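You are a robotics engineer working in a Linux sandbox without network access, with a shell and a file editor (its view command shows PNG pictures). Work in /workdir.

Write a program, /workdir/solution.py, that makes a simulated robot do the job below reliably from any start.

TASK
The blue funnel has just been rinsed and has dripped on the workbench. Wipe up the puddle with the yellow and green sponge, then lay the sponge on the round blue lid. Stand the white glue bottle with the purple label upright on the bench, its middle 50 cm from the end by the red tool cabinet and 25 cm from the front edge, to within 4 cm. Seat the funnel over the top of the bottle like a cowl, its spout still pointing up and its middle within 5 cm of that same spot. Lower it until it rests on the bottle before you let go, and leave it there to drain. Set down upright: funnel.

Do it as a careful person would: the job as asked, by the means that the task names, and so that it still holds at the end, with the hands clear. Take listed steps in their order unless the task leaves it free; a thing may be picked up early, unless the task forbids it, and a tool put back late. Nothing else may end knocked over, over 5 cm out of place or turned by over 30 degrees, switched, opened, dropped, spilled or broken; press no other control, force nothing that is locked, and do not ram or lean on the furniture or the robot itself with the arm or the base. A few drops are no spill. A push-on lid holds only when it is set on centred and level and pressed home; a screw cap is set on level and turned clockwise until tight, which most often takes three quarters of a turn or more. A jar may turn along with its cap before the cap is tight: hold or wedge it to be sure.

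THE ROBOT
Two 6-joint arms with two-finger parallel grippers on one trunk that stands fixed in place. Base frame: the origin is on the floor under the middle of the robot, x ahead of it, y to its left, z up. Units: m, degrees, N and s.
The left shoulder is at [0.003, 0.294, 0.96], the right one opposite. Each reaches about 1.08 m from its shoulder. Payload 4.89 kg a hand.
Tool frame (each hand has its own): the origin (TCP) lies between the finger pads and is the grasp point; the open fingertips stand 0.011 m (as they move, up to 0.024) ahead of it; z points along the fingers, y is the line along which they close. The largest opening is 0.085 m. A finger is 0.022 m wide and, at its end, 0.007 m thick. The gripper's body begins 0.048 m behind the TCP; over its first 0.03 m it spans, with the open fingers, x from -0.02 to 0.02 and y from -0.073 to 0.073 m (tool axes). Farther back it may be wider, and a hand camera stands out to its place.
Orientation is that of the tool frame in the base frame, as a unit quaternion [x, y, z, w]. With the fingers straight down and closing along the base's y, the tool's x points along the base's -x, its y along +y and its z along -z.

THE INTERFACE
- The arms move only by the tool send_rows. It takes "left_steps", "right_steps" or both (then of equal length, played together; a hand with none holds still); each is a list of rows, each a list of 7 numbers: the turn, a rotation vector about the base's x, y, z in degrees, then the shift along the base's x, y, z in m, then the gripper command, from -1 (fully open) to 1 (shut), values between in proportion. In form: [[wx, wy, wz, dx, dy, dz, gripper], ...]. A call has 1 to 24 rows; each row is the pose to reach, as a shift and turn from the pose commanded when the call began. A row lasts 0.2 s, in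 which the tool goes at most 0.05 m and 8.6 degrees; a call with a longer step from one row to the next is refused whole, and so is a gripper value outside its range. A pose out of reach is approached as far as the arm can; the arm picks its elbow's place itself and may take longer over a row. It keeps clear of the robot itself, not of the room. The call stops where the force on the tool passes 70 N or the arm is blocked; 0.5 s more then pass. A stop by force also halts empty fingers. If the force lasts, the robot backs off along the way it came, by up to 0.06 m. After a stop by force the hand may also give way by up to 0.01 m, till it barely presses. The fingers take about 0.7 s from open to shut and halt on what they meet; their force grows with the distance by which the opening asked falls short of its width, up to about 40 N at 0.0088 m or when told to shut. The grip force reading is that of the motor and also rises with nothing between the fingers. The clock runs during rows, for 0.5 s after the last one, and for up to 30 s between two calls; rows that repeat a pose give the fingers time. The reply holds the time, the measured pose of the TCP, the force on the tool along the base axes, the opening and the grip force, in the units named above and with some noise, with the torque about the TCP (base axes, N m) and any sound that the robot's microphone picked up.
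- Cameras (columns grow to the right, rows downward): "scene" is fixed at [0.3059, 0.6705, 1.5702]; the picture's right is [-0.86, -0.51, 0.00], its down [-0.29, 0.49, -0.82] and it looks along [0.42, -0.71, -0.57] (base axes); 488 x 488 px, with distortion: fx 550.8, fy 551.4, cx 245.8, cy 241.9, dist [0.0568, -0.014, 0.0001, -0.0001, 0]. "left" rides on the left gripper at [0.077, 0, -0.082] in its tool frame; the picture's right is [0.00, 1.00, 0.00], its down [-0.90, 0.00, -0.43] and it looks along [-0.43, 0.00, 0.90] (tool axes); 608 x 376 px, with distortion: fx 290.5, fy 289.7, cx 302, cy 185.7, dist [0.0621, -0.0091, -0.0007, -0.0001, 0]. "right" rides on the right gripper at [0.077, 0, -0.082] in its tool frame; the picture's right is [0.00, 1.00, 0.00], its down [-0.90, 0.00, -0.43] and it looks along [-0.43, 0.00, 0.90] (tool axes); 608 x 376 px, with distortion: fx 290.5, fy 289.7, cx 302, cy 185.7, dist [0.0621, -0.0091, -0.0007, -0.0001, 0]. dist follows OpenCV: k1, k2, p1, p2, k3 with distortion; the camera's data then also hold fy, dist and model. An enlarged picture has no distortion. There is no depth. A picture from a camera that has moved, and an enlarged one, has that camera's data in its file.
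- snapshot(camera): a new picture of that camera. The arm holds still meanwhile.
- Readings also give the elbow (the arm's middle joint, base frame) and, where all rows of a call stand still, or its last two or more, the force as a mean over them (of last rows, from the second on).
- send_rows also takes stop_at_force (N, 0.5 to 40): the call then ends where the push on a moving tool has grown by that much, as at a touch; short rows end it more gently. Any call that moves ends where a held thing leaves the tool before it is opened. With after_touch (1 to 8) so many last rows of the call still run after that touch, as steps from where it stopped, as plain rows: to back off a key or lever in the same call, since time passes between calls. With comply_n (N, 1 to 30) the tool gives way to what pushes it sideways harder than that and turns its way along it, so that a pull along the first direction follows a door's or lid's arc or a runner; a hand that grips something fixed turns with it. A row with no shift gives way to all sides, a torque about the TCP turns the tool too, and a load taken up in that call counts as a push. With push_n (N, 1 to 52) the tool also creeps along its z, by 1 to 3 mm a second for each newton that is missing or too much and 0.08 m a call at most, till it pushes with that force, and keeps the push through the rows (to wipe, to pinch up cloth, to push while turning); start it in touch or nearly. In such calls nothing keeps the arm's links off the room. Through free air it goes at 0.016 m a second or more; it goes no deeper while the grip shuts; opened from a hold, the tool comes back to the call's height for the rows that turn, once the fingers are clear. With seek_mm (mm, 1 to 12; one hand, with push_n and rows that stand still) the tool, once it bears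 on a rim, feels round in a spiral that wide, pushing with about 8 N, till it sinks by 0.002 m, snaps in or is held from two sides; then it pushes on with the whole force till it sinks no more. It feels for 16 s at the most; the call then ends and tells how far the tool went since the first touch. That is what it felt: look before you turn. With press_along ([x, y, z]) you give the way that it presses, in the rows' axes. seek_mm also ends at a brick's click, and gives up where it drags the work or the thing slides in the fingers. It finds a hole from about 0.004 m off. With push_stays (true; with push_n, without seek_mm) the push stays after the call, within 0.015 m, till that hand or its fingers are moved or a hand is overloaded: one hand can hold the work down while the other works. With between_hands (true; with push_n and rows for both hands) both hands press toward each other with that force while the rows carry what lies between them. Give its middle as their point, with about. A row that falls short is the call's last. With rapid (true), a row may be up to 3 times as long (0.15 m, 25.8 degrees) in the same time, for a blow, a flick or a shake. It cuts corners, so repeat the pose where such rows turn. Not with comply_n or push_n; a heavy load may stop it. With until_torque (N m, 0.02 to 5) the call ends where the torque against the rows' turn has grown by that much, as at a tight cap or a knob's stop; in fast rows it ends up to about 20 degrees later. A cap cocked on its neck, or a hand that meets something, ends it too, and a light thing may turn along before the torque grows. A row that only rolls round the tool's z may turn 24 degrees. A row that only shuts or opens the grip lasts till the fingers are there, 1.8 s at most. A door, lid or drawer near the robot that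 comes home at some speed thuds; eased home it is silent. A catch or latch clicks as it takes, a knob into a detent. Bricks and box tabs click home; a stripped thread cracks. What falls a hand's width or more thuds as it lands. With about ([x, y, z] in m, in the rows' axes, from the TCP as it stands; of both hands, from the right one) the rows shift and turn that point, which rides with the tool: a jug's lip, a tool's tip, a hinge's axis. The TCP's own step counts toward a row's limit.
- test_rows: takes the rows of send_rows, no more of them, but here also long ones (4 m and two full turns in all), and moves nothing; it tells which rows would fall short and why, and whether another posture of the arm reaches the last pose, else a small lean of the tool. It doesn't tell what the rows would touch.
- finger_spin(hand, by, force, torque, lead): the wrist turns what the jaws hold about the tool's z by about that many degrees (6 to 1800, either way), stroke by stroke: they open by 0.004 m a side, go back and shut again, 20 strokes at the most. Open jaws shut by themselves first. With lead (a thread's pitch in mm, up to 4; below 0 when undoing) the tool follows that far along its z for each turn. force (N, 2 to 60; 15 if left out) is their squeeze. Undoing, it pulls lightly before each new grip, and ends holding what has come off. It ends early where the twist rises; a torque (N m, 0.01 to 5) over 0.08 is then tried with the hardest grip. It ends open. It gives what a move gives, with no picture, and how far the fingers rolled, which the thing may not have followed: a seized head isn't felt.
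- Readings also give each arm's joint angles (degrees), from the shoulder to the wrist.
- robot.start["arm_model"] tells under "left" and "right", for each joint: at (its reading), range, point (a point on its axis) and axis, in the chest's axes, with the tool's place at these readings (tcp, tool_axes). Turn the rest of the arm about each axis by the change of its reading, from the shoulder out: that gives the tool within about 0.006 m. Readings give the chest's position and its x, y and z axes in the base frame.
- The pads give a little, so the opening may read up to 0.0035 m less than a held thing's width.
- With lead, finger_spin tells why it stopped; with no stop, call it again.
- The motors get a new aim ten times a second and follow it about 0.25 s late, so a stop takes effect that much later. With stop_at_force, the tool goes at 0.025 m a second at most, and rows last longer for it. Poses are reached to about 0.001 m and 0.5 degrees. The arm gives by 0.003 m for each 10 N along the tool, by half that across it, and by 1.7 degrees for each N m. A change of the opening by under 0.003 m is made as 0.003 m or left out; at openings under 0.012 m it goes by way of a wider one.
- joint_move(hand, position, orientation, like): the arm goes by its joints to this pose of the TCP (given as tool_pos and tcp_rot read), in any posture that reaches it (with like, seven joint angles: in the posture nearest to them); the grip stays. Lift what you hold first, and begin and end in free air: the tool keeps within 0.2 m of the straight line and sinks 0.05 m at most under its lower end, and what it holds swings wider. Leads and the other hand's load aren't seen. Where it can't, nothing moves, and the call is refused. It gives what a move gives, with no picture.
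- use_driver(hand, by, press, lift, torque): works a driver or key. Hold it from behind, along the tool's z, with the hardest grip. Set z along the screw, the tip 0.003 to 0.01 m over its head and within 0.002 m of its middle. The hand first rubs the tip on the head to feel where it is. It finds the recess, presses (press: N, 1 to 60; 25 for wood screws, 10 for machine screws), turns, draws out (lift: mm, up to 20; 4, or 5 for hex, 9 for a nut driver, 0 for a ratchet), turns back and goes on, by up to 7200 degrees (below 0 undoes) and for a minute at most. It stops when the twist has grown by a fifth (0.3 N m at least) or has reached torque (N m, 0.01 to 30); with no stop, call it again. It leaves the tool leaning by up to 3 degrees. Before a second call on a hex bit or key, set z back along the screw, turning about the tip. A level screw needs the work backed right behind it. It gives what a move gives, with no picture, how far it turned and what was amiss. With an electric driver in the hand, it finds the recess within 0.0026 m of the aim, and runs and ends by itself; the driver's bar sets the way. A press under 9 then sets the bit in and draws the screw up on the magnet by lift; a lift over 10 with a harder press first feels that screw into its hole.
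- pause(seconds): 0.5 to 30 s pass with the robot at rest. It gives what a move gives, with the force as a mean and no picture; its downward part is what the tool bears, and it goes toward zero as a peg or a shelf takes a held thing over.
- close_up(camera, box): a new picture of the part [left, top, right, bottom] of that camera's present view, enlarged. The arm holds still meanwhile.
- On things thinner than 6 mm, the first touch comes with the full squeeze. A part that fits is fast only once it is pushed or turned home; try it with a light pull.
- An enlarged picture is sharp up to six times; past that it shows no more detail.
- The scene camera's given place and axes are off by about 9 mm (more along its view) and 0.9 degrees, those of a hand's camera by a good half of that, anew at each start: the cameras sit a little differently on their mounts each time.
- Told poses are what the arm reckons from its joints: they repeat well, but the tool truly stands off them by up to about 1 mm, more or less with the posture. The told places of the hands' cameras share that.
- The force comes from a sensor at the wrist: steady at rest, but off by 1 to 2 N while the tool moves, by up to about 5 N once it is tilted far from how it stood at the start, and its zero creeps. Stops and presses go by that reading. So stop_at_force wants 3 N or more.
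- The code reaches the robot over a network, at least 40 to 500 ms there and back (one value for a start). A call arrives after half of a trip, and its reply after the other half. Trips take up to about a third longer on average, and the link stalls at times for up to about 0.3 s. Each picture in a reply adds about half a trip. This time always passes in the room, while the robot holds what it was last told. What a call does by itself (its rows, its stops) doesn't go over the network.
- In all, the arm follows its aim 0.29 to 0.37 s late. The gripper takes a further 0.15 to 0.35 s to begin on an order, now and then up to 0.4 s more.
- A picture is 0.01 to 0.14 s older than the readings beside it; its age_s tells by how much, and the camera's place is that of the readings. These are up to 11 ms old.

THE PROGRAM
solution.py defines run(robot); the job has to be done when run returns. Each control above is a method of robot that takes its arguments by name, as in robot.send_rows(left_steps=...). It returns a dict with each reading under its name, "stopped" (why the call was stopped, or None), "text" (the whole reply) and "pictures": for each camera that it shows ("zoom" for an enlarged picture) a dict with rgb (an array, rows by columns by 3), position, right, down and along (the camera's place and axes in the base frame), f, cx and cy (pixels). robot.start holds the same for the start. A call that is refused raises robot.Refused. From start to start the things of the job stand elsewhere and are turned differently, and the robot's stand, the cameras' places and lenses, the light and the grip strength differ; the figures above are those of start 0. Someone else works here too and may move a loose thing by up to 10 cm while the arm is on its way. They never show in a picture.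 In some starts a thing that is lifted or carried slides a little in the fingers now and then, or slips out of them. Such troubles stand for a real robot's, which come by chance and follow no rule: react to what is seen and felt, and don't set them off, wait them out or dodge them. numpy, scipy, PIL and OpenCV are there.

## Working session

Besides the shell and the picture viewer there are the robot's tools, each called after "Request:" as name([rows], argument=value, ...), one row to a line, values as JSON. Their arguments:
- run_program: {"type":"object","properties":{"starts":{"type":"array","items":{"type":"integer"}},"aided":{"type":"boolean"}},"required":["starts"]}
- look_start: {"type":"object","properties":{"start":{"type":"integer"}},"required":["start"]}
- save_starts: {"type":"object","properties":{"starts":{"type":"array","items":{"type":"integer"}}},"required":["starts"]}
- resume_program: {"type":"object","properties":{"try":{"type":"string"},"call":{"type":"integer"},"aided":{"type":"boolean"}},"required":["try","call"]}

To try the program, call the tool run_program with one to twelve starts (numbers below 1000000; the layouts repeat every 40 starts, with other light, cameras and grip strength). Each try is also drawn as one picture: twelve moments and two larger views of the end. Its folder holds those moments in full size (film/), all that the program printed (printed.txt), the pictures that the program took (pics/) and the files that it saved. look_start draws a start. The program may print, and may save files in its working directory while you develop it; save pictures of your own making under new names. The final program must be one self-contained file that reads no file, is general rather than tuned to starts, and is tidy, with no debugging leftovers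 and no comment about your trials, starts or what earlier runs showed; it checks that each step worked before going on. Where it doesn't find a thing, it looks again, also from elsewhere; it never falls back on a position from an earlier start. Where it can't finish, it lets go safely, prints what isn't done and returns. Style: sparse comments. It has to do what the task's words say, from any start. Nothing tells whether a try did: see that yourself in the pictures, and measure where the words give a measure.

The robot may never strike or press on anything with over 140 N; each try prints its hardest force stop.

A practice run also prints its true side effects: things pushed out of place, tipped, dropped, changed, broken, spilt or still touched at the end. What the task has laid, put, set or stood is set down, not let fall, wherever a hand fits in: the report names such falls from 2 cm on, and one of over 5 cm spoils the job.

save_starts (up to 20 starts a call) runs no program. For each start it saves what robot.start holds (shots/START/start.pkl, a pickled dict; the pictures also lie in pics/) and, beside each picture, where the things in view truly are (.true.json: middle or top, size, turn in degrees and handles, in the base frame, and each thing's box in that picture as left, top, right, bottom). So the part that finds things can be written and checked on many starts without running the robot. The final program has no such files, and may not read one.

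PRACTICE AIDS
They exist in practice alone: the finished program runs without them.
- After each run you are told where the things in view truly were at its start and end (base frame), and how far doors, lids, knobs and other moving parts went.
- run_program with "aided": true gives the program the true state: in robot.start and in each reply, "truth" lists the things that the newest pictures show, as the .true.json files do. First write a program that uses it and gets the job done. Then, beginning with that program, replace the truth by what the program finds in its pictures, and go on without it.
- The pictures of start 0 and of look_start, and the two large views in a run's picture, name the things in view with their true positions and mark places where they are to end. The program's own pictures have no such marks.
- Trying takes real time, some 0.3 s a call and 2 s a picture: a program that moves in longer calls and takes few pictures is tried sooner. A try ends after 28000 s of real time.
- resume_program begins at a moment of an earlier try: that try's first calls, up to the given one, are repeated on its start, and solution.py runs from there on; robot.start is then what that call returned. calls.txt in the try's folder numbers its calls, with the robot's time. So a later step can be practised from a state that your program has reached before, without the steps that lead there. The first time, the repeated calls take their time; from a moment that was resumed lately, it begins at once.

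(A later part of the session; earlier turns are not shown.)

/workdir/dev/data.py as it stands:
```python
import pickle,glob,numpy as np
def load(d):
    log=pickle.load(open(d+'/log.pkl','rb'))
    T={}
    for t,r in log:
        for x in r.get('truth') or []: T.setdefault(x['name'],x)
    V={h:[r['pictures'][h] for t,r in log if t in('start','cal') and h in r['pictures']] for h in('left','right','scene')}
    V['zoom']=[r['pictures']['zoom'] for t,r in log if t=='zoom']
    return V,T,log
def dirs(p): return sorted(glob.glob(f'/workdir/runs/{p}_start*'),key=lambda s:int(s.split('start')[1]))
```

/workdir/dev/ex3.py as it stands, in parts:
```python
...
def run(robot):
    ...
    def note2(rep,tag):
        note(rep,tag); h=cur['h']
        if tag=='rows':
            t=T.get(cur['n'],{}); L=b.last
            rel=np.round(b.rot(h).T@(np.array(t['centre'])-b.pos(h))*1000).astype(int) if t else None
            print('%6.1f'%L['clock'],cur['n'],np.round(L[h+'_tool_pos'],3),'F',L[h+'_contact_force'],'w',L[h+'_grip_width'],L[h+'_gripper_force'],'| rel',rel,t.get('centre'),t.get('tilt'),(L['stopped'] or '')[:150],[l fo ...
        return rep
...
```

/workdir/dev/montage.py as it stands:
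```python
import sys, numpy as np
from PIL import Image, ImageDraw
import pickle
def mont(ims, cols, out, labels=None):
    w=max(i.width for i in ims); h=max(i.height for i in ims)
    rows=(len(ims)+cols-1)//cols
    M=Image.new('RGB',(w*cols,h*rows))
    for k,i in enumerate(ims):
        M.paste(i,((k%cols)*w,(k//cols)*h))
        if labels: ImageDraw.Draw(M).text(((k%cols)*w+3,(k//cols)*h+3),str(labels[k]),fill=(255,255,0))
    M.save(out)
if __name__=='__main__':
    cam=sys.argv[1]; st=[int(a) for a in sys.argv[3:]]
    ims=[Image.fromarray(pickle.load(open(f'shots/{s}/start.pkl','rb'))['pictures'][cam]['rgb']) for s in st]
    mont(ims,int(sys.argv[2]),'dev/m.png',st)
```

View /workdir/dev/m.png

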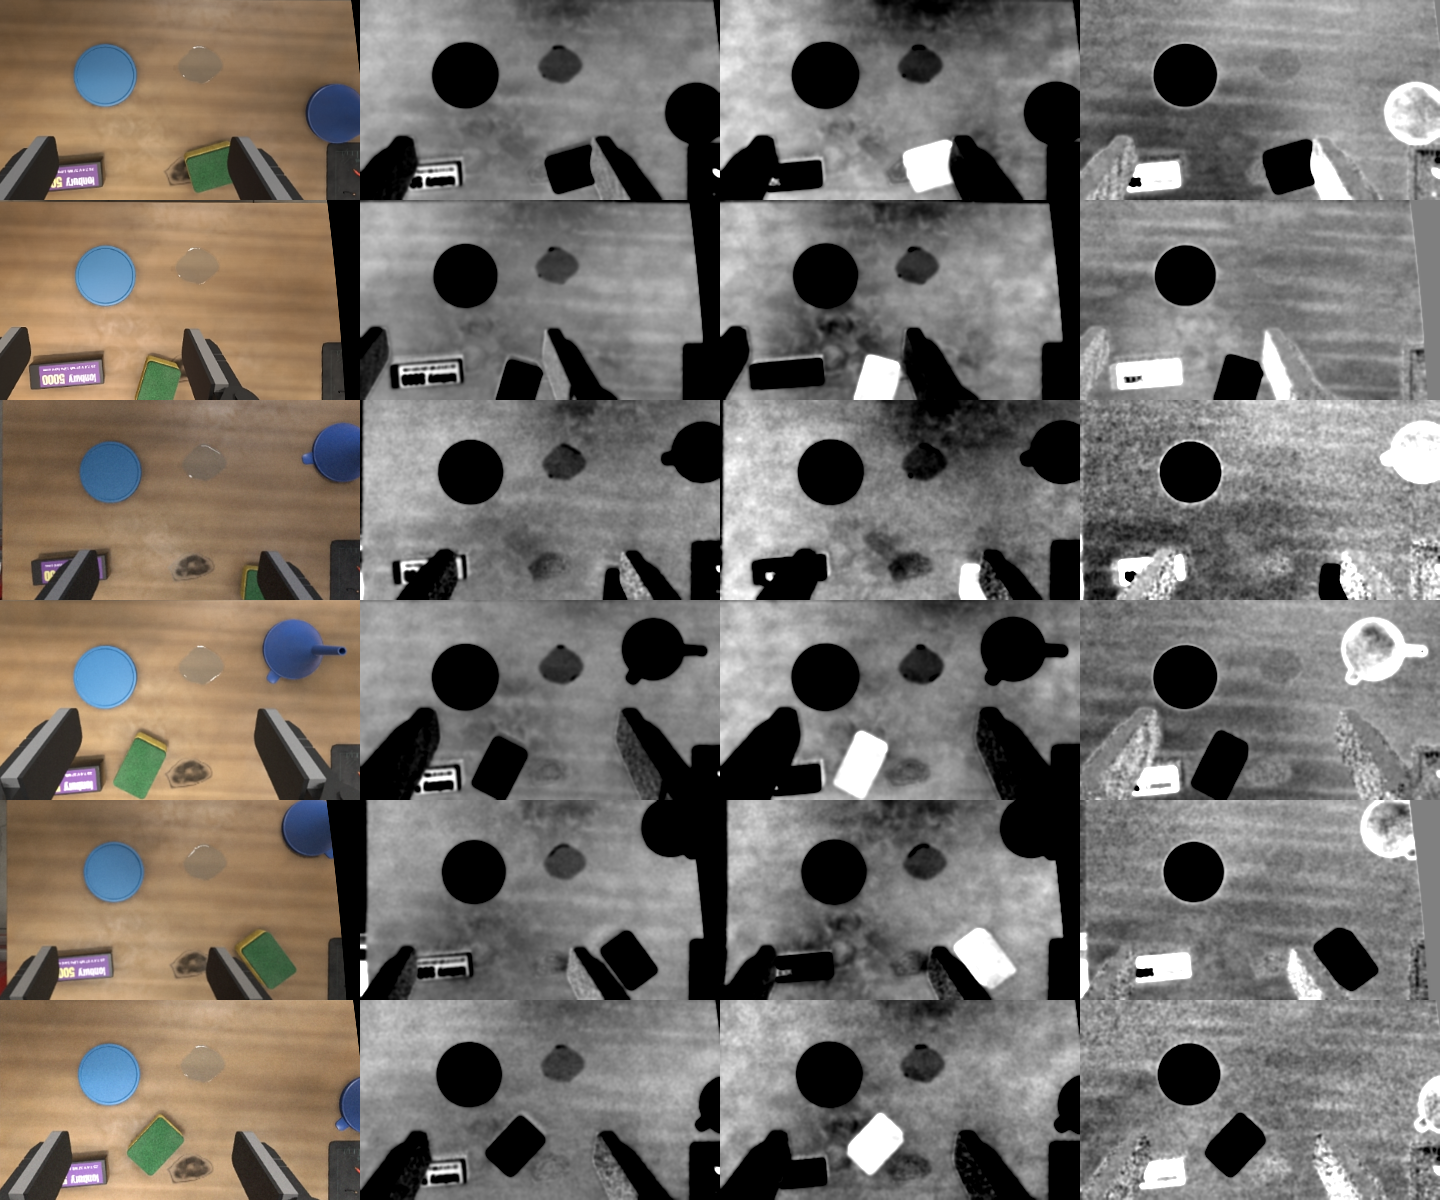

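```bash
cd /workdir; mkdir -p src; cat > src/a_head.py <<'E'
"""Wipe up the puddle, lay the sponge on the lid, stand the glue bottle on its spot and seat the funnel on it."""
import itertools
from dataclasses import dataclass, replace
from functools import cached_property

import cv2
import numpy as np
from scipy import ndimage, sparse
from scipy.sparse.csgraph import dijkstra
from scipy.spatial.transform import Rotation

UP = np.array([0.0, 0.0, 1.0])
FROM_END, FROM_FRONT = 0.50, 0.25
OPEN = 0.085


class Setback(Exception):
    """A step did not work; it may be tried again after a fresh look."""


def unit(v):
    return v / np.linalg.norm(v)


def turn(vector):
    return Rotation.from_rotvec(vector).as_matrix()


def turn_between(a, b):
    return Rotation.from_matrix(b @ a.T).as_rotvec()


def yawed(degrees):
    return turn(UP * np.radians(degrees))


def heading(v):
    return np.degrees(np.arctan2(v[1], v[0]))


def apart(a, b):
    return np.linalg.norm(np.asarray(a)[..., :2] - np.asarray(b)[..., :2], axis=-1)


def at_height(p, z):
    return np.array([p[0], p[1], z])


def pointing(azimuth, lean):
    """Tool axes with the fingers down, then leant outward along the azimuth."""
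    return yawed(azimuth) @ turn([0, -np.radians(lean), 0]) @ np.diag([-1.0, 1.0, -1.0])


E
cat > src/b_shapes.py <<'E'
# ---------------------------------------------------------------- shapes

def lathe(*rings, core=(0.0, 0.0)):
    """Corners of a convex solid given as (height, radius) rings round a point or a rectangle."""
    angles = (np.arange(48) + 0.5) * np.pi / 24
    way = np.c_[np.cos(angles), np.sin(angles)]
    return np.vstack([np.c_[np.sign(way) * core + radius * way, np.full(48, z)] for z, radius in rings])


@dataclass(frozen=True, eq=False)
class Shape:
    name: str
    colour: str
    parts: tuple
    eye: float  # height of the middle of the coloured parts
    profile: tuple  # (height, radius) of the room that the whole thing takes


LID = Shape("lid", "blue", (lathe((0, 0.061), (0.0085, 0.061)),), 0.005, ((0, 0.061), (0.01, 0.061)))
SPONGE = Shape("sponge", "sponge", (lathe((0, 0.006), (0.003, 0.008), (0.03, 0.008), (0.032, 0.007), core=(0.037, 0.022)),),
               0.016, ((0, 0.052), (0.032, 0.052)))
BOTTLE = Shape("glue bottle", "purple",
               (lathe((0.133, 0.01425), (0.148, 0.01425), (0.1515, 0.007)), lathe((0.149, 0.0073), (0.175, 0.0033))),
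               0.146, ((0, 0.034), (0.096, 0.034), (0.128, 0.015), (0.148, 0.015), (0.175, 0.004)))
FUNNEL = Shape("funnel", "blue",
               (lathe((0, 0.0575), (0.005, 0.0575), (0.072, 0.0083)), lathe((0.068, 0.0084), (0.125, 0.006))),
               0.025, ((0, 0.075), (0.006, 0.058), (0.072, 0.009), (0.125, 0.006)))


@dataclass(eq=False)
class Thing:
    shape: Shape
    place: np.ndarray  # middle of its foot
    axes: np.ndarray
    match: float = 0.0

    def point(self, height):
        return self.place + height * self.axes[:, 2]

    @property
    def tilt(self):
        return np.degrees(np.arccos(np.clip(self.axes[2, 2], -1, 1)))

    @property
    def parts(self):
        return [part @ self.axes.T + self.place for part in self.shape.parts]

    def moved(self, step):
        """Shifted by step[:3] and turned by step[3:] about its coloured middle."""
        axes = turn(step[3:]) @ self.axes
        return replace(self, place=self.point(self.shape.eye) + step[:3] - self.shape.eye * axes[:, 2], axes=axes)

    def distance(self, points):
        offset = points - self.place
        height = offset @ self.axes[:, 2]
        radius = np.linalg.norm(offset - height[:, None] * self.axes[:, 2], axis=1)
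        levels, radii = np.array(self.shape.profile).T
        slices = np.linspace(0, levels[-1], 18)
        beside = np.maximum(radius[:, None] - np.interp(slices, levels, radii), 0)
        return np.hypot(beside, height[:, None] - slices).min(axis=1)


E
cat > src/c_view.py <<'E'
# ---------------------------------------------------------------- pictures

COLOURS = {  # hue from, hue to, least saturation, least brightness
    "blue": (190, 243, 0.22, 0.06),
    "purple": (250, 315, 0.30, 0.06),
    "sponge": (44, 165, 0.28, 0.08),
    "wood": (12, 43, 0.24, 0.18),
    "red": (-15, 10, 0.55, 0.12),
}


def sample(image, pixels):
    pixels = np.asarray(pixels, np.float32)
    return cv2.remap(image, pixels[..., 0], pixels[..., 1], cv2.INTER_LINEAR)


def fingertip(width):
    """How far the fingertips stand ahead of the TCP at this opening."""
    return 0.024 - 0.013 * (width / OPEN) ** 2


class View:
    """A picture without distortion, with the place and axes of its camera."""

    def __init__(self, picture, arm=None):
        self.arm = arm
        self.told_place = np.array(picture["position"], float)
        self.told_axes = Rotation.from_matrix([picture[k] for k in ("right", "down", "along")]).as_matrix()
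        self.focal = np.array([picture["f"], picture.get("fy", picture["f"])])
        self.centre = np.array([picture["cx"], picture["cy"]])
        self.rgb = np.asarray(picture["rgb"], np.float32) / 255
        self.size = np.array(self.rgb.shape[1::-1])
        self.valid = np.ones(self.rgb.shape[:2], np.float32)
        if picture.get("dist") is not None:
            matrix = np.array([[self.focal[0], 0, self.centre[0]], [0, self.focal[1], self.centre[1]], [0, 0, 1]])
            self.rgb, self.valid = (cv2.undistort(a, matrix, np.array(picture["dist"], float)) for a in (self.rgb, self.valid))
        self.masks = {}
        self.remount()
        if arm:
            self.valid[self.silhouette(arm.fingers())] = 0
        self.valid = cv2.erode((self.valid > 0.99).astype(np.float32), np.ones((3, 3)), borderValue=0)

    def remount(self):
        error = self.arm.mount_error if self.arm else np.zeros(6)
        self.place = self.told_place + error[:3] @ self.told_axes
        self.axes = turn(error[3:]).T @ self.told_axes

    def depth(self, points):
        return (points - self.place) @ self.axes[2]

    def project(self, points):
        q = (points - self.place) @ self.axes.T
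        return q[..., :2] / np.maximum(q[..., 2:], 0.01) * self.focal + self.centre

    def ray(self, pixel):
        return np.r_[(np.asarray(pixel) - self.centre) / self.focal, 1] @ self.axes

    def on_level(self, pixel, z):
        ray = self.ray(pixel)
        return self.place + ray * (z - self.place[2]) / min(ray[2], -1e-3)

    def silhouette(self, parts, margin=0):
        canvas = np.zeros(self.size[::-1] + 2 * margin, np.uint8)
        for part in parts:
            pixels = np.clip(self.project(part) + margin, -4000, 4000)
            cv2.fillConvexPoly(canvas, cv2.convexHull(np.round(pixels * 8).astype(np.int32)), 1, shift=3)
        return canvas.astype(bool)

    @cached_property
    def hsv(self):
        return cv2.cvtColor(cv2.GaussianBlur(self.rgb, (0, 0), 0.8), cv2.COLOR_RGB2HSV)

    def mask(self, colour):
        if colour not in self.masks:
            low, high, saturation, brightness = COLOURS[colour]
            h, s, v = np.moveaxis(self.hsv, 2, 0)
            mask = ((h - low) % 360 < high - low) & (s > saturation) & (v > brightness) & (self.valid > 0)
            mask = cv2.morphologyEx(mask.astype(np.uint8), cv2.MORPH_CLOSE, np.ones((3, 3)))
            self.masks[colour] = cv2.morphologyEx(mask, cv2.MORPH_OPEN, np.ones((2, 2))).astype(np.float32)
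        return self.masks[colour]

    def blobs(self, colour, most=6):
        """Middles and areas of the largest patches of a colour."""
        _, _, stats, middles = cv2.connectedComponentsWithStats(self.mask(colour).astype(np.uint8))
        order = 1 + np.argsort(-stats[1:, cv2.CC_STAT_AREA])[:most]
        return [(middles[i], stats[i, cv2.CC_STAT_AREA]) for i in order if stats[i, cv2.CC_STAT_AREA] > 25]


E
cat > src/d_fit.py <<'E'
# ---------------------------------------------------------------- fitting shapes to pictures

STANDING = np.array([0.05, 0.05, 1e-5, 1e-5, 1e-5, 0.5])  # how freely a fit may shift (m) and turn (rad)
LOOSE = np.array([0.05, 0.05, 0.03, 0.3, 0.3, 0.3])


def outline(view, thing):
    """Points on the thing's visible outline, and the outward direction of each in the picture."""
    hulls = []
    for part in thing.parts:
        if view.depth(part).min() < 0.02:
            return np.zeros((0, 3)), np.zeros((0, 2))
        pixels = view.project(part)
        order = cv2.convexHull(pixels.astype(np.float32), returnPoints=False)[:, 0]
        sides = np.roll(pixels[order], -1, axis=0) - pixels[order]
        lengths = np.linalg.norm(sides, axis=1) + 1e-9
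        hulls.append((part[order], pixels[order], sides[:, ::-1] * [1, -1] / lengths[:, None], lengths))
    spacing = max(2.0, sum(hull[3].sum() for hull in hulls) / 250)
    points, normals = [], []
    for hull in hulls:
        corners, _, outward, lengths = hull
        along = np.interp(np.arange(0, lengths.sum(), spacing), np.r_[0, np.cumsum(lengths)], np.arange(len(lengths) + 1))
        side = np.minimum(along.astype(int), len(lengths) - 1)
        spots = corners[side] + (along - side)[:, None] * (np.roll(corners, -1, axis=0) - corners)[side]
        free = np.ones(len(spots), bool)
        for other in hulls:
            if other is not hull:
                free &= (view.project(spots) @ other[2].T - (other[1] * other[2]).sum(axis=1)).max(axis=1) > 1
        points.append(spots[free])
        normals.append(outward[side][free])
    return np.vstack(points), np.vstack(normals)


def edge_gaps(view, thing, reach):
    """Pixel gaps from outline points to the colour's edge, their slopes per metre of shift, and the points."""
    points, normals = outline(view, thing)
    if not len(points):
        return np.zeros(0), points, points
    pixels = view.project(points)
    steps = np.arange(-reach - 1, reach + 2)
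    line = pixels[:, None] + steps[None, :, None] * normals[:, None]
    inside, valid = sample(view.mask(thing.shape.colour), line) > 0.5, sample(view.valid, line) > 0.99
    edge = inside[:, :-2] & ~inside[:, 1:-1] & ~inside[:, 2:] & valid[:, 1:-1] & valid[:, 2:]
    found = edge.any(axis=1) & valid[:, reach + 1]
    gaps = steps[np.where(edge, np.abs(steps[:-2] + 0.5), np.inf).argmin(axis=1)] + 0.5
    if reach <= 4:
        # The true edge is where the colour is halfway between inside and outside.
        span = np.linspace(-3, 3, 13)
        colours = sample(view.rgb, pixels[:, None] + (gaps[:, None] + span)[..., None] * normals[:, None])
        contrast = colours[:, :2].mean(axis=1) - colours[:, -2:].mean(axis=1)
        strength = (contrast ** 2).sum(axis=1) + 1e-9
        share = ((colours - colours[:, -2:].mean(axis=1, keepdims=True)) * contrast[:, None]).sum(axis=2) / strength[:, None]
        gaps = gaps + np.where(strength > 0.003, 6.5 * (np.clip(share, 0, 1).mean(axis=1) - 0.5), 0)
    pull = normals * view.focal
    slopes = np.c_[pull, -(normals * (pixels - view.centre)).sum(axis=1)] @ view.axes / view.depth(points)[:, None]
    return gaps[found], slopes[found], points[found]


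def weights(gaps, reach):
    return 1 / np.sqrt(1 + (gaps / max(0.7, reach / 3)) ** 2)


def pose_slopes(thing, slopes, points):
    return np.c_[slopes, np.cross(points - thing.point(thing.shape.eye), slopes)]


def match(thing, views):
    """From 0 to 1: how well the thing's outline holds its colour and parts it from the surroundings."""
    total = seen = 0.0
    for view in views:
        points, normals = outline(view, thing)
        if len(points) < 8:
            continue
        probes = view.project(points)[:, None] + np.array([-2, 3])[None, :, None] * normals[:, None]
        visible = sample(view.valid, probes).min(axis=1) > 0.99
        colour = sample(view.mask(thing.shape.colour), probes)
        total += (np.clip(colour[:, 0] - colour[:, 1], 0, 1) * visible).mean()
        seen += visible.mean()
    return total / max(seen, 0.35)


def fit(thing, views, freedom, reaches=(24, 16, 12, 8, 6, 4, 3, 3)):
    """The thing moved so that its outline lies on the edges of its colour."""
    drift = np.zeros(6)
    for reach in reaches:
        rows, wanted = [np.eye(6)], [-drift / freedom]
        for view in views:
            gaps, slopes, points = edge_gaps(view, thing, reach)
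            weight = weights(gaps, reach) / max(1.0, reach / 2)
            rows.append(pose_slopes(thing, slopes, points) * freedom * weight[:, None])
            wanted.append(gaps * weight)
        step = np.linalg.lstsq(np.vstack(rows), np.concatenate(wanted), rcond=None)[0] * freedom
        drift += step
        thing = thing.moved(step)
    return replace(thing, match=match(thing, views))


def resting_poses(shape, fallen):
    """The ways that a thing can rest on the bench: axes, and the height of its coloured middle."""
    if not fallen:
        return [(yawed(yaw), shape.eye) for yaw in ((0, 45, 90, 135) if shape is SPONGE else (0,))]
    pitch, height = {BOTTLE: (90, 0.022), FUNNEL: (112, 0.044)}[shape]
    return [(yawed(yaw) @ turn([0, np.radians(pitch), 0]), height) for yaw in range(0, 360, 45)]


def search(shape, views, level, fallen=False, allowed=lambda thing: True):
    """The best fit among all patches of the shape's colour, for a thing that rests at this level."""
    guesses = []
    for view in views:
        for pixel, area in view.blobs(shape.colour):
            for axes, height in resting_poses(shape, fallen):
                guess = Thing(shape, view.on_level(pixel, level + height) - shape.eye * axes[:, 2], axes)
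                if allowed(guess) and 0.3 < area / (view.silhouette(guess.parts).sum() + 1) < 3:
                    guess = fit(guess, [view], STANDING, (16, 8, 6))
                    guesses.append(replace(guess, match=match(guess, views)))
    guesses.sort(key=lambda thing: -thing.match)
    fits = [thing for thing in (fit(guess, views, STANDING) for guess in guesses[:4]) if allowed(thing)]
    return max(fits, key=lambda thing: thing.match, default=None)


def find_lid_unaided(views):
    """The lid at any height: its size in a picture tells how far away it is."""
    fits = []
    for view in views:
        for pixel, area in view.blobs(LID.colour, 3):
            ray = view.ray(pixel)
            depth = view.focal[0] * LID.profile[0][1] * np.sqrt(np.pi * abs(ray[2]) / area)
            guess = fit(Thing(LID, view.place + depth * ray, np.eye(3)), [view], STANDING + [0, 0, 0.05, 0, 0, 0], (16, 8, 6))
            fits.append(fit(guess, views, STANDING + [0, 0, 0.05, 0, 0, 0]))
    return max(fits, key=lambda thing: thing.match, default=None)


def calibrate(things, views, arms):
    """Adjusts the hand cameras' mounts, the things' places and their common level together."""
    mount_spread = np.repeat([0.003, 0.006], 3)
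    first = 6 * len(arms)
    count = first + 3 * len(things) + 1
    spread = np.r_[np.tile(mount_spread, len(arms)), np.tile([0.05, 0.05, 0.5], len(things)), 0.05]
    for reach in (10, 8, 6, 4, 4, 3, 3):
        rows, wanted = [np.eye(count)], [np.zeros(count)]
        wanted[0][:first] = -np.concatenate([arm.mount_error / mount_spread for arm in arms])
        for view, (i, thing) in itertools.product(views, enumerate(things)):
            gaps, slopes, points = edge_gaps(view, thing, reach)
            own = pose_slopes(thing, slopes, points)
            row = np.zeros((len(gaps), count))
            k = 6 * arms.index(view.arm)
            row[:, k:k + 6] = -np.c_[slopes @ view.axes.T, np.cross(points - view.place, slopes) @ view.axes.T]
            row[:, first + 3 * i:first + 3 * i + 3] = own[:, [0, 1, 5]]
            row[:, -1] = own[:, 2]
            weight = weights(gaps, reach) * 8 / np.sqrt(len(gaps) + 40)
            rows.append(row * spread * weight[:, None])
            wanted.append(gaps * weight)
        step = np.linalg.lstsq(np.vstack(rows), np.concatenate(wanted), rcond=None)[0] * spread
        for arm, change in zip(arms, step[:first].reshape(-1, 6)):
            arm.mount_error = arm.mount_error + change
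        for view in views:
            view.remount()
        things = [thing.moved(np.array([x, y, step[-1], 0, 0, yaw]))
                  for thing, (x, y, yaw) in zip(things, step[first:-1].reshape(-1, 3))]
    return things


E
cat > dev/off.py <<'E'
import sys,glob,time; sys.path.insert(0,'/workdir/dev')
from data import *
for f in sorted(glob.glob('/workdir/src/[a-e]_*.py')): exec(compile(open(f).read(),f,'exec'))
class FakeArm:
    def __init__(s,side): s.side=side; s.mount_error=np.zeros(6); s.width=0.085
    def set(s,pic):
        A=np.array([pic[k] for k in('right','down','along')]); C=np.array([[0,1,0],[-0.9026,0,-0.4305],[-0.4305,0,0.9026]])
        s.axes=A.T@C; s.place=np.array(pic['position'])-s.axes@[0.077,0,-0.082]
    def fingers(s):
        w=s.width/2; tip=fingertip(s.width); out=[]
        for sg in(-1,1):
            pad=[(x,sg*y,z) for x in(-0.013,0.013) for y,z in((w-0.002,tip+0.003),(w+0.009,tip+0.003),(w+0.016,tip-0.035),(w-0.002,tip-0.06),(w+0.016,tip-0.06))]
            link=[(x,sg*y,z) for x in(-0.02,0.02) for y,z in((w+0.002,tip-0.036),(w+0.03,tip-0.04),(w+0.04,-0.065),(w-0.005,-0.065))]
            out+=[np.array(pad)@s.axes.T+s.place,np.array(link)@s.axes.T+s.place]
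        return out
def mk(pic,arm):
    arm.set(pic); return View(pic,arm)
def truth(T):
    f=T['funnel']; a=np.radians(f['yaw'])
    return {'lid':np.array(T['lid']['centre'][:2]),'sponge':np.array(T['sponge']['centre'][:2]),'glue bottle':np.array(T['glue bottle']['centre'][:2]),'funnel':np.array(f['centre'][:2])-0.01*np.array([np.cos(a),np.sin(a)])}
def draw(v,things):
    im=(v.rgb*255).clip(0,255).astype(np.uint8).copy(); im[v.valid==0]=im[v.valid==0]//2+np.uint8([70,0,0])
    for t in things:
        if t is None: continue
        p,n=outline(v,t)
        for u in v.project(p): cv2.circle(im,(int(round(u[0])),int(round(u[1]))),0,(0,255,0),-1)
    return im
E
cat > dev/t2.py <<'E'
exec(open('/workdir/dev/off.py').read())
np.set_printoptions(precision=1,suppress=True,linewidth=200)
for d in dirs('006'):
    V,T,_=load(d); t0=time.time(); arms=[FakeArm('left'),FakeArm('right')]; tr=truth(T)
    vs=[mk(p,a) for a in arms for p in V[a.side]]
    lid=find_lid_unaided(vs[4:]); z=lid.place[2]
    th=[lid]+[search(s,vs,z,allowed=lambda t:apart(t.place,lid.place)>0.04) for s in(SPONGE,BOTTLE,FUNNEL)]
    e0=np.concatenate([(t.place[:2]-tr[t.shape.name])*1000 for t in th]); m0=[round(t.match,2) for t in th]
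    th=calibrate(th,vs,arms)
    e1=np.concatenate([(t.place[:2]-tr[t.shape.name])*1000 for t in th])
    print(d[-2:],'z %.1f -> %.1f'%((z-0.8)*1000,(th[0].place[2]-0.8)*1000),e0,e1,np.array(m0)*10,np.array([match(t,vs) for t in th])*10,'t%.1f'%(time.time()-t0))
    print('      ',[np.r_[a.mount_error[:3]*1000,np.degrees(a.mount_error[3:])] for a in arms])
from montage import mont; from PIL import Image
mont([Image.fromarray(draw(v,th)) for v in vs[1:4]+vs[6:9]],3,'dev/m.png')
E
python3 dev/t2.py
```

```text
40 z -0.0 -> 3.2 [ -0.7  -7.8 292.5 -66.8  -0.4   2.5   3.7   2.3] [  3.2  -2.2 287.7 -59.9  -0.4   2.3   2.1   1.7] [8.3 4.9 7.9 8.3] [9.2 5.2 8.7 9.2] t2.8
       [array([ 1.1,  2.3, -3.8,  0.2, -0.3, -0.1]), array([ 4.2,  3.1,  3.5,  0. ,  0.1, -0.5])]
41 z -2.1 -> 1.4 [-1.3 -2.6  1.   2.5 -5.4  4.3 -2.   3.3] [ 0.7 -2.5  1.9  2.2 -0.2  0.5 -0.4  0.5] [8.  3.9 5.3 5.7] [8.7 5.5 7.3 8.5] t3.2
       [array([-3.4,  7.6, -4.1, -0. , -0.1, -0.2]), array([-0.5,  3.3, -3.5,  0. ,  0.1, -0.1])]
42 z -43.1 -> -19.2 [   7.7  631.6  304.2   39.6   86.3   21.  1127.8 1204.8] [ -22.   600.8  273.9   33.8   36.8   10.2 1064.5 1169. ] [8.1 2.5 3.4 2.4] [7.4 2.8 4.6 2.6] t2.8
       [array([ -3.7,  -8. , -25.1,  -0.2,   0. ,   0.2]), array([-4.8, -5.2, -3.2, -0.2, -0.3, -1.5])]
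43 z -38.8 -> -19.8 [  87.7  566.6  412.3   83.    15.6   11.2 1140.2 1356.1] [  75.   525.2  395.8   73.4   17.3    6.3 1046.6 1285.2] [7.9 2.7 4.2 4.1] [5.5 4.3 5.  4.1] t3.1
       [array([ -3.1,   2.3, -22.9,   0. ,  -0.5,  -0.2]), array([-10.7,  -2.1,   0.2,  -0.1,  -1.1,   0.1])]
44 z -6.5 -> 0.4 [-1.8  2.4  6.5  6.5  0.3  2.   0.6 -1.1] [-0.1 -1.9  0.4  2.8 -1.7  1.8 -1.4  1.1] [9.1 4.2 5.7 5.9] [9.3 5.8 8.4 8.9] t3.0
       [array([-0.7,  1.8, -1.3,  0.2,  0.3,  0. ]), array([-0.2,  5.2, -0.6,  0.1, -0.5, -0.6])]
45 z -1.3 -> 0.3 [  0.6  -3.9 351.7 139.8  -0.3   2.    0.7   1.2] [  0.5  -3.4 346.9 138.5  -1.1  -0.5  -0.2  -1. ] [8.4 4.9 6.6 6.9] [9.1 4.6 8.7 8.2] t2.7
       [array([-0.5,  1. , -0.4,  0.1, -0.3, -0.1]), array([ 1.3, -0.1, -4.7,  0. ,  0. , -0.4])]
46 z 4.5 -> 2.2 [ 1.9 -6.5  9.  -3.9 -9.5 -2.1 -1.3  0.7] [ 2.2 -4.2  4.9 -1.9 -0.7 -0.   0.4  0.2] [8.7 5.9 4.3 6.9] [8.9 6.1 8.8 9. ] t2.6
       [array([-0.1, 11. , -4.8,  0.3,  0.2,  0.6]), array([ 3.8,  3.9,  5.3,  0.6, -0.3, -0.2])]
47 z -2.6 -> 0.9 [-2.2 -0.3  3.  -2.3  1.2  1.9  4.8 -0.4] [-0.9 -2.4  4.5 -0.5 -2.3  2.3 -0.1  1.9] [7.8 6.2 6.5 7.4] [9.  6.7 8.7 8.9] t2.6
       [array([ 1.7,  0. , -2.5,  0.2, -0.1, -0.1]), array([-1.3,  2. , -6.8,  0.2,  0.1, -0.9])]
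48 z -6.1 -> 0.2 [ -3.3   7.4 374.6  75.1   3.7   1.2   2.9   3.3] [ -0.6   1.7 367.7  74.2   0.6   2.4  -0.3   3.7] [7.  3.9 5.4 5.1] [8.8 4.9 7.7 7.3] t2.7
       [array([ 1.7,  2. , -4.8,  0.4, -0.1,  0.3]), array([ -0.4,   4.5, -10. ,  -0.3,  -0.5,  -0.3])]
49 z 0.7 -> 2.9 [ 1.1 -4.1  4.  -2.7  0.3  2.5  4.1  1.9] [ 1.  -0.9  2.2  1.8 -0.7  0.7  0.8  1.3] [8.2 5.1 5.7 7.3] [9.  5.5 8.9 9. ] t2.9
       [array([ 0. ,  2.3, -1.2,  0.4, -0.3, -0.4]), array([ 1.1,  2.9, -2.1,  0.3,  0.4, -0.4])]
50 z -1.9 -> 1.6 [-1.  -1.3  2.6  0.7  1.5 -5.3  3.6 -1.8] [ 0.3 -2.3  2.1 -0.3 -0.6  1.1  0.5  0.8] [9.  5.8 7.3 6.2] [9.  6.5 8.7 9. ] t2.6
       [array([  2.5,   3.4, -10.9,   0.5,   0.5,   0.8]), array([-0.3,  1. ,  0.5, -0.1, -0.2, -0.3])]
51 z -3.1 -> 2.9 [-1.3  1.5  3.6  6.3  0.2  5.3  2.3  7.1] [-0.1  0.1  2.   1.  -1.1  1.3 -0.3  1.2] [8.7 5.7 5.1 6.8] [9.2 6.7 8.6 9.4] t1.6
       [array([ 1.3,  2.4, -4.6,  0.6, -0.5,  0.3]), array([ 2. ,  4.1, -1.1,  0.1, -0.5, -0.2])]
```

View /workdir/dev/m.png

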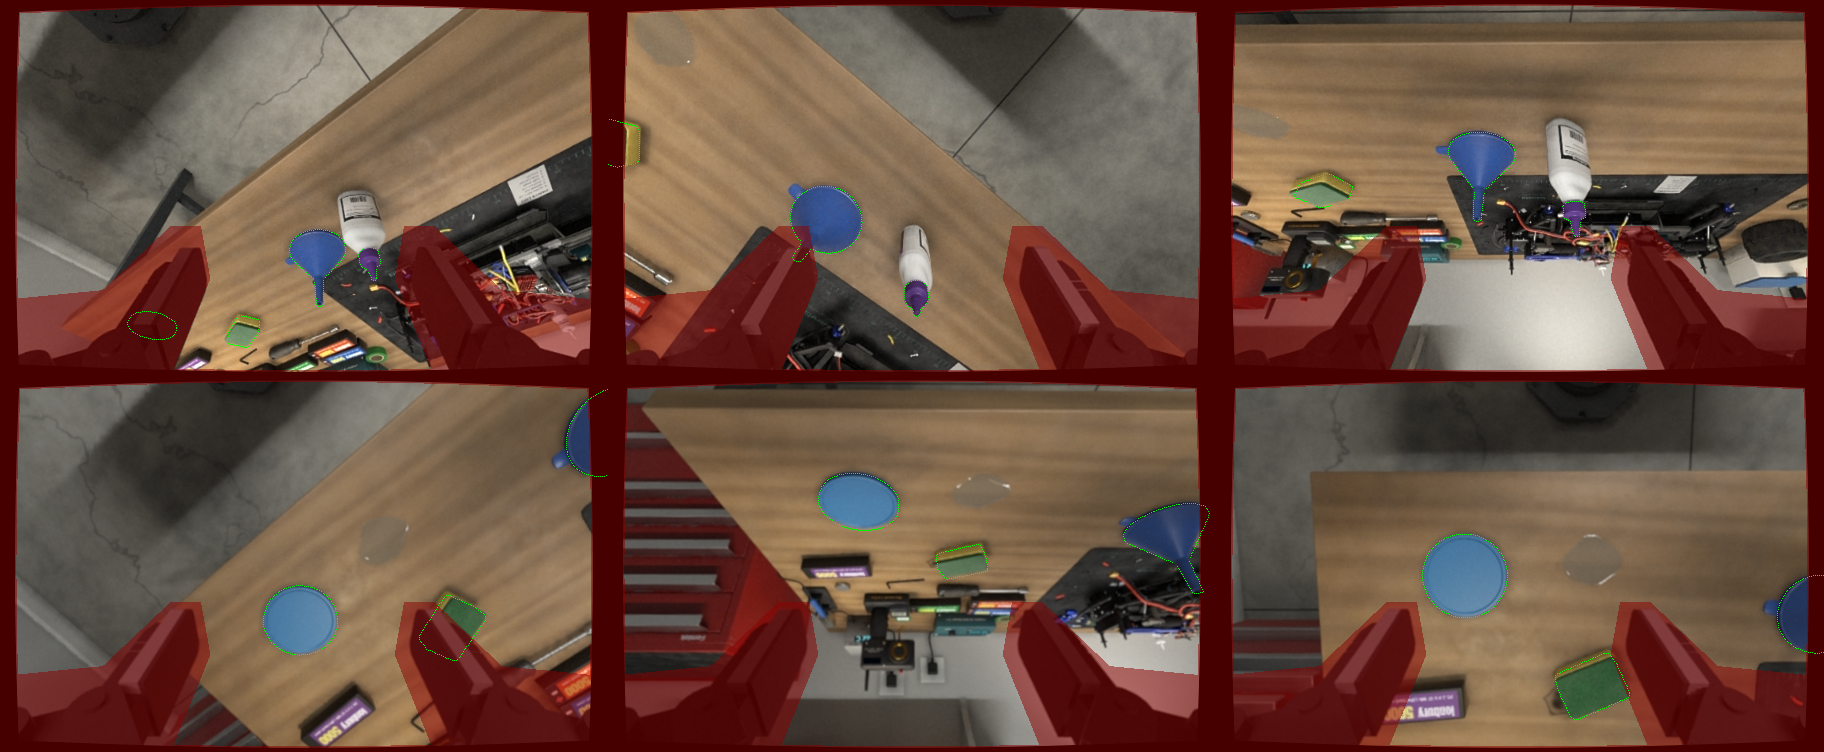

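```bash
cd /workdir; cat > dev/t3.py <<'E'
exec(open('/workdir/dev/off.py').read())
np.set_printoptions(precision=2,suppress=True,linewidth=200)
S={}
def add(k,v,m):
    m=cv2.erode(m.astype(np.uint8),np.ones((7,7))).astype(bool)&(v.valid>0)
    if m.sum()>15: S.setdefault(k,[]).append(np.percentile(v.hsv[m],[3,50,97],axis=0).T.ravel())
import json
sets=[(load(d)[0],load(d)[1]) for d in dirs('006')]
for s in range(20):
    st=pickle.load(open(f'shots/{s}/start.pkl','rb')); T={}
    for c in ['scene','left','right']:
        for t in json.load(open(f'shots/{s}/pics/000_{c}.true.json'))['things']: T[t['name']]=t
    sets.append(({h:[st['pictures'][h]] for h in('left','right')},T))
for V,T in sets:
    tr=truth(T); arms=[FakeArm('left'),FakeArm('right')]
    for v in [mk(p,a) for a in arms for p in V[a.side]]:
        for k,parts,n in(('lid',[lathe((0.008,0.055),(0.009,0.055))],'lid'),('funnel',FUNNEL.parts[:1],'funnel'),('green',[lathe((0.031,0.024),(0.032,0.024))],'sponge'),('cap',BOTTLE.parts[:1],'glue bottle')):
            add(k,v,v.silhouette([p+np.r_[tr[n],0.8] for p in parts]))
        for o in([-0.09,0.1],[0.1,0.28],[-0.1,-0.1],[-0.12,0.2],[0.05,0.1]): add('wood',v,v.silhouette([lathe((0,0.02),(0.001,0.02))+np.r_[tr['lid']+o,0.8]]))
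        add('floor',v,v.silhouette([lathe((0,0.04),(0.001,0.04))+np.r_[tr['lid']+[-0.23,0.1],0.8]]))
for k,a in S.items():
    a=np.array(a); print(k,len(a)); print(np.percentile(a,[0,5,50,95,100],axis=0))
E
python3 dev/t3.py
```

```text
lid 112
[[202.46 203.14 203.94   0.14   0.27   0.37   0.21   0.46   0.49]
 [204.68 205.43 205.96   0.33   0.39   0.43   0.49   0.56   0.59]
 [206.55 207.27 208.19   0.45   0.51   0.55   0.63   0.68   0.7 ]
 [208.76 209.81 211.06   0.6    0.63   0.64   0.8    0.83   0.88]
 [211.3  212.36 213.34   0.64   0.67   0.68   0.85   0.92   0.95]]
funnel 133
[[ 25.12 219.02 221.45   0.11   0.48   0.51   0.12   0.33   0.38]
 [153.94 220.22 223.13   0.15   0.53   0.57   0.25   0.36   0.41]
 [220.4  221.64 228.18   0.38   0.57   0.61   0.35   0.47   0.55]
 [221.33 222.88 245.31   0.5    0.63   0.66   0.5    0.6    0.65]
 [221.95 223.9  275.82   0.55   0.65   0.69   0.56   0.64   0.73]]
wood 563
[[ 24.65  26.72  27.51   0.2    0.25   0.31   0.16   0.33   0.42]
 [ 27.4   28.69  29.69   0.34   0.36   0.37   0.4    0.46   0.49]
 [ 29.81  30.66  31.5    0.4    0.42   0.43   0.56   0.59   0.61]
 [ 32.56  34.24  36.36   0.46   0.48   0.51   0.68   0.72   0.74]
 [ 36.4   52.99 123.32   0.51   0.61   0.68   0.78   0.79   0.82]]
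floor 107
[[  8.24  27.44  29.15   0.01   0.03   0.06   0.06   0.11   0.15]
 [ 24.11  30.11  33.5    0.04   0.07   0.09   0.09   0.16   0.19]
 [ 33.1   36.86  42.2    0.12   0.16   0.18   0.27   0.37   0.45]
 [ 42.98  54.81  92.73   0.22   0.26   0.29   0.5    0.55   0.61]
 [ 75.4   85.91 233.03   0.29   0.33   0.36   0.61   0.68   0.72]]
green 109
[[100.47 103.54 104.54   0.17   0.18   0.18   0.29   0.31   0.32]
 [105.7  107.22 108.92   0.22   0.22   0.23   0.33   0.34   0.35]
 [117.99 120.88 122.73   0.31   0.33   0.34   0.43   0.44   0.45]
 [126.72 129.05 131.2    0.37   0.39   0.42   0.6    0.61   0.62]
 [132.73 133.35 134.63   0.38   0.41   0.44   0.71   0.72   0.73]]
cap 67
[[  5.45  30.59  35.58   0.03   0.3    0.31   0.09   0.12   0.12]
 [ 17.17 264.77 270.09   0.08   0.45   0.52   0.2    0.29   0.35]
 [270.14 273.78 285.2    0.33   0.51   0.56   0.28   0.4    0.5 ]
 [279.32 285.07 339.13   0.47   0.55   0.6    0.37   0.5    0.71]
 [287.23 290.42 349.55   0.49   0.57   0.61   0.42   0.52   0.79]]
```

```bash
cd /workdir; python3 - <<'E'
import re
s=open('src/c_view.py').read()
s=s.replace('''    "blue": (190, 243, 0.22, 0.06),
''','''    "light blue": (190, 218, 0.15, 0.10),
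    "dark blue": (213, 250, 0.22, 0.05),
''').replace('''    "sponge": (44, 165, 0.28, 0.08),
    "wood": (12, 43, 0.24, 0.18),
''','''    "green": (80, 160, 0.13, 0.08),
''')
open('src/c_view.py','w').write(s)
s=open('src/b_shapes.py').read()
s=s.replace('"lid", "blue"','"lid", "light blue"').replace('"funnel", "blue"','"funnel", "dark blue"')
s=s.replace('''"sponge", (lathe((0, 0.006), (0.003, 0.008), (0.03, 0.008), (0.032, 0.007), core=(0.037, 0.022)),),
               0.016,''','''"green", (lathe((0.025, 0.008), (0.031, 0.008), (0.032, 0.007), core=(0.037, 0.022)),),
               0.029,''')
open('src/b_shapes.py','w').write(s)
s=open('src/d_fit.py').read()
s=s.replace("return total / max(seen, 0.35)","return total / (seen + 0.05 * len(views)) if views else 0.0")
open('src/d_fit.py','w').write(s)
s=open('dev/off.py').read()
s=s.replace("for x in(-0.013,0.013) for y,z in((w-0.002,tip+0.003),(w+0.009,tip+0.003),(w+0.016,tip-0.035),(w-0.002,tip-0.06),(w+0.016,tip-0.06))","for x in(-0.012,0.012) for y,z in((w-0.001,tip+0.001),(w+0.008,tip+0.001),(w+0.013,tip-0.04),(w-0.001,tip-0.06),(w+0.013,tip-0.06))")
s=s.replace("for x in(-0.02,0.02) for y,z in((w+0.002,tip-0.036),(w+0.03,tip-0.04),(w+0.04,-0.065),(w-0.005,-0.065))","for x in(-0.018,0.018) for y,z in((w+0.002,tip-0.044),(w+0.022,tip-0.044),(w+0.035,-0.068),(w,-0.068))")
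open('dev/off.py','w').write(s)
s=open('dev/t2.py').read()
s=s.replace("    print('      ',","""    gp=[]
    for t in th:
        g=[(a/np.linalg.norm(b,axis=1)*1000,a) for a,b,c in (edge_gaps(v,t,3) for v in vs)]
        gp+=[np.median(np.concatenate([x[0] for x in g]))]
    print('      ',np.array(gp),""")
open('dev/t2.py','w').write(s)
E
python3 dev/t2.py
```

```text
40 z 0.3 -> 2.5 [-0.7 -7.7  4.3 -2.3 -0.5  2.4  3.6  2.3] [ 3.6 -1.6  2.3  1.  -0.3  1.3  2.3  1. ] [8.  7.7 6.9 7.7] [8.6 9.  7.7 8.7] t1.7
       [-0.8  0.9  0.2 -0.4] [array([-0.3,  2.5, -2.7,  0.3, -0.2, -0.2]), array([ 4.4,  3.4,  5.4,  0.1,  0.1, -0.5])]
41 z -1.8 -> 1.5 [-1.3 -2.6 -3.2 -0.8 -5.8  4.2 -2.1  2.8] [ 1.1 -2.  -1.1  0.6 -0.2  0.5 -0.7  0.4] [8.1 5.9 4.6 5.2] [8.5 8.4 6.5 7.8] t2.3
       [-0.9  1.3 -0.3 -0.6] [array([-3.4,  7.5, -4.3, -0. , -0.2, -0. ]), array([ 1.7,  4.4, -3.4,  0.1, -0. , -0.3])]
42 z -0.6 -> 0.0 [ 2.2 -8.4  2.5 -9.9 -6.2 -3.6  0.4 -4.1] [ 0.  -2.4 -0.  -1.4 -0.4 -0.3  0.2 -0.2] [6.9 6.9 7.3 5.6] [8.6 9.  8.3 8.4] t2.0
       [-0.9  0.7  0.4 -0.3] [array([-3. , -0.6, -9.2, -0.2,  0.6,  0.7]), array([ 8.5,  5.4, -8. ,  0.8, -0.1, -0.4])]
43 z -4.8 -> -0.3 [ 1.2  4.5 -0.3  4.9 -1.7 -7.5 -2.  -3.6] [ 1.8 -1.7  0.8 -1.1  0.8 -2.9  1.3 -2.8] [7.5 6.5 6.6 6.1] [8.6 9.2 7.4 8.1] t2.2
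       [-1.1  0.8  0.1 -0.6] [array([ -0.2,   1.6, -10.7,  -0.4,   0.1,  -0.4]), array([-0. ,  3. , -5.1, -0.1, -0.7, -0.3])]
44 z -6.2 -> 0.0 [-1.8  2.4  4.6  3.5  0.5  1.9  0.6 -1.1] [ 0.6 -1.2 -1.7  1.1 -1.5  1.4 -1.8  0.9] [8.9 6.5 5.1 5.5] [8.8 9.2 7.4 8.4] t2.7
       [-0.6  1.   0.  -0.5] [array([-1. ,  1.2, -1.7,  0.1,  0.3,  0.1]), array([ 2.4,  3.7, -0.4, -0.1, -0.7, -0.8])]
45 z -1.0 -> -0.4 [ 0.5 -3.9  1.4 -3.2 -0.5  1.9  0.8  1.2] [ 0.2 -2.  -0.4 -0.6 -1.2 -0.9 -0.6 -1.6] [8.3 7.7 6.1 6.5] [8.3 9.  7.9 8. ] t2.7
       [-0.7  0.8  0.1 -0.3] [array([-1.4,  1.4, -0.4,  0.3, -0.2, -0.2]), array([ 2.8, -1.6, -1.7, -0.1, -0. , -0.5])]
46 z 5.1 -> 1.9 [ 1.8 -6.2  5.2 -2.8 -7.4 -2.4 -1.2  0.4] [ 1.5 -3.   1.2 -0.9 -0.5 -0.1  0.7  0. ] [8.6 8.1 3.8 6.5] [8.8 9.1 8.2 8.6] t2.5
       [-1.2  1.2  0.1 -0.5] [array([-0.6, 11. , -4.6,  0.3,  0.3,  0.6]), array([ 2.5,  3.7,  7. ,  0.6, -0.1, -0.1])]
47 z -2.3 -> 0.4 [-2.3 -0.3  0.5 -2.   1.1  1.7  4.8 -0.5] [-0.7 -1.6 -0.6 -0.8 -2.   1.8 -0.   1.5] [7.9 8.7 6.  7.2] [8.6 9.2 7.8 8.6] t2.6
       [-1.1  1.5  0.4 -0.5] [array([ 0.4,  0.7, -2.4,  0.3,  0.1, -0. ]), array([-3.3,  2.8, -4.3,  0.3,  0.3, -0.9])]
48 z -5.9 -> 0.6 [-3.3  7.5 -1.2  6.3  3.5  1.1  2.7  3.4] [ 0.3  2.7 -0.8  3.2  0.9  2.  -0.1  3.9] [7.1 5.8 4.7 4.6] [8.3 8.8 7.  7.2] t2.9
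       [-1.2  1.  -0.1 -0.7] [array([ 1.8,  2.8, -4.1,  0.4, -0.2,  0.3]), array([ 0.6,  5.4, -8.1, -0.2, -0.5, -0.3])]
49 z 0.9 -> 2.5 [ 1.  -4.   1.  -4.   0.5  2.4  4.1  1.9] [ 1.3 -0.8 -0.5  0.6 -0.8  0.9  0.4  0.7] [8.2 7.7 5.1 6.8] [8.7 9.2 8.  8.5] t2.9
       [-0.9  1.3  0.  -0.5] [array([ 0.4,  0.9, -2.4,  0.3, -0.4, -0.3]), array([ 3.6,  2.7, -1.9,  0.2,  0.1, -0.5])]
50 z -1.8 -> 1.9 [-1.1 -1.3  2.4 -0.2  1.5 -5.4  3.1 -1.4] [ 0.2 -1.4 -0.3 -0.4 -0.7  1.2  0.7  0.7] [8.8 7.8 6.2 5.8] [8.7 9.2 7.2 8.4] t2.8
       [-1.2  1.3  0.1 -0.5] [array([  3.3,   3.6, -11.2,   0.5,   0.4,   0.6]), array([-1. ,  1.2,  1.7, -0.1, -0. , -0.3])]
51 z -2.7 -> 2.6 [-1.4  1.6  2.   3.1 -0.   5.   2.   7.1] [ 0.6  0.5  0.1  1.4 -1.1  0.9  0.2  1.2] [8.9 6.7 4.6 6.6] [8.7 8.7 7.7 8.6] t2.3
       [-1.3  0.9  0.2 -0.4] [array([ 0.3, -0.6, -3.7,  0.2, -0.4,  0.3]), array([ 3. ,  4.3, -0.5,  0.1, -0.5, -0.2])]
```

```bash
cd /workdir; python3 - <<'E'
s=open('src/b_shapes.py').read()
s=s.replace('lathe((0, 0.061), (0.0085, 0.061))','lathe((0, 0.06), (0.0085, 0.06))').replace('(0, 0.0575), (0.005, 0.0575)','(0, 0.057), (0.005, 0.057)')
s=s.replace('lathe((0.025, 0.008), (0.031, 0.008), (0.032, 0.007), core=(0.037, 0.022))','lathe((0.024, 0.008), (0.032, 0.008), core=(0.0377, 0.0227))')
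open('src/b_shapes.py','w').write(s)
s=open('dev/t2.py').read()
s=s.replace("e0,e1,np.array(m0)*10,","e1,").replace("print('      ',np.array(gp),[np.r_[a.mount_error[:3]*1000,np.degrees(a.mount_error[3:])] for a in arms])","G.append(np.r_[gp,(th[0].place[2]-0.8)*1000,e1])")
s=s.replace("for d in dirs","G=[]\nfor d in dirs").replace("from montage","print(np.mean(G,0),np.std(G,0),sep='\\n')\nfrom montage")
s=s.replace("mont([Image.fromarray(draw(v,th)) for v in vs[1:4]+vs[6:9]],3,'dev/m.png')","""ims=[]
for t in th:
    for v in (vs[7],vs[8]) if t.shape in(LID,SPONGE) else (vs[2],vs[3]):
        u=v.project(t.point(t.shape.eye+(0.03 if t.shape is FUNNEL else 0))).astype(int); r=55 if t.shape is not BOTTLE else 28
        im=cv2.resize(cv2.getRectSubPix((v.rgb*255).astype(np.uint8),(2*r+1,2*r+1),(float(u[0]),float(u[1]))),(400,400),interpolation=cv2.INTER_CUBIC)
        for q in (v.project(outline(v,t)[0])-u)*400/(2*r+1)+199.5: cv2.circle(im,(int(round(q[0])),int(round(q[1]))),1,(255,0,0),-1)
        ims.append(Image.fromarray(im))
mont(ims,4,'dev/m.png')""")
open('dev/t2.py','w').write(s)
E
python3 dev/t2.py
```

```text
40 z 2.4 -> 2.6 [ 2.8 -0.5  1.2  0.6 -0.3  0.3  2.1  0.7] [9.  7.2 7.8 8.8] t2.8
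41 z -0.1 -> 1.3 [ 0.4 -0.8 -0.8  0.  -0.1  0.  -0.3  0.2] [9.1 7.6 6.6 8. ] t2.9
42 z 1.2 -> 1.2 [ 0.2 -0.7 -0.2 -0.1 -1.2 -0.8  0.5 -0.5] [9.1 8.3 8.1 8.5] t2.5
43 z -2.7 -> 0.1 [ 1.2 -0.5  0.6 -1.6  0.4 -3.2  1.2 -2.7] [9.  7.6 7.5 8.3] t2.7
44 z -4.6 -> 0.1 [ 0.   0.  -1.7  0.8 -1.5  0.9 -1.3  0.9] [9.2 8.  7.5 8.6] t2.9
45 z 0.7 -> 0.3 [ 0.2 -0.7 -0.7 -0.6 -1.  -1.  -0.4 -1. ] [9.  7.6 8.  8.3] t2.7
46 z 8.1 -> 2.4 [ 1.  -1.9  0.4 -0.9 -0.4 -0.6  0.7 -0.4] [9.2 8.4 8.3 8.7] t2.6
47 z -0.6 -> 0.3 [-1.1 -0.5 -1.7 -0.2 -1.9  0.8 -0.4  1. ] [9.1 8.5 7.9 8.7] t1.7
48 z -4.4 -> 0.9 [-0.8  3.3 -1.3  2.1  1.   2.  -0.3  4. ] [9.  7.8 7.1 7.7] t1.7
49 z 2.2 -> 2.4 [ 0.9  0.6 -0.7  0.6 -0.8  0.4  0.7  0.8] [9.1 8.3 8.3 8.5] t1.7
50 z 0.1 -> 1.9 [ 0.  -0.1 -1.   0.1 -0.6  0.9  0.5  0.7] [9.2 8.6 7.3 8.5] t1.6
51 z -0.8 -> 2.3 [-0.8  1.2 -1.5  1.1 -1.3  0.5 -0.4  1.1] [9.2 7.5 7.6 8.7] t1.7
[-0.5  0.2  0.  -0.3  1.3  0.3 -0.  -0.6  0.2 -0.6 -0.   0.2  0.4]
[0.1 0.2 0.1 0.1 0.9 1.  1.3 0.9 0.9 0.8 1.3 0.9 1.5]
```

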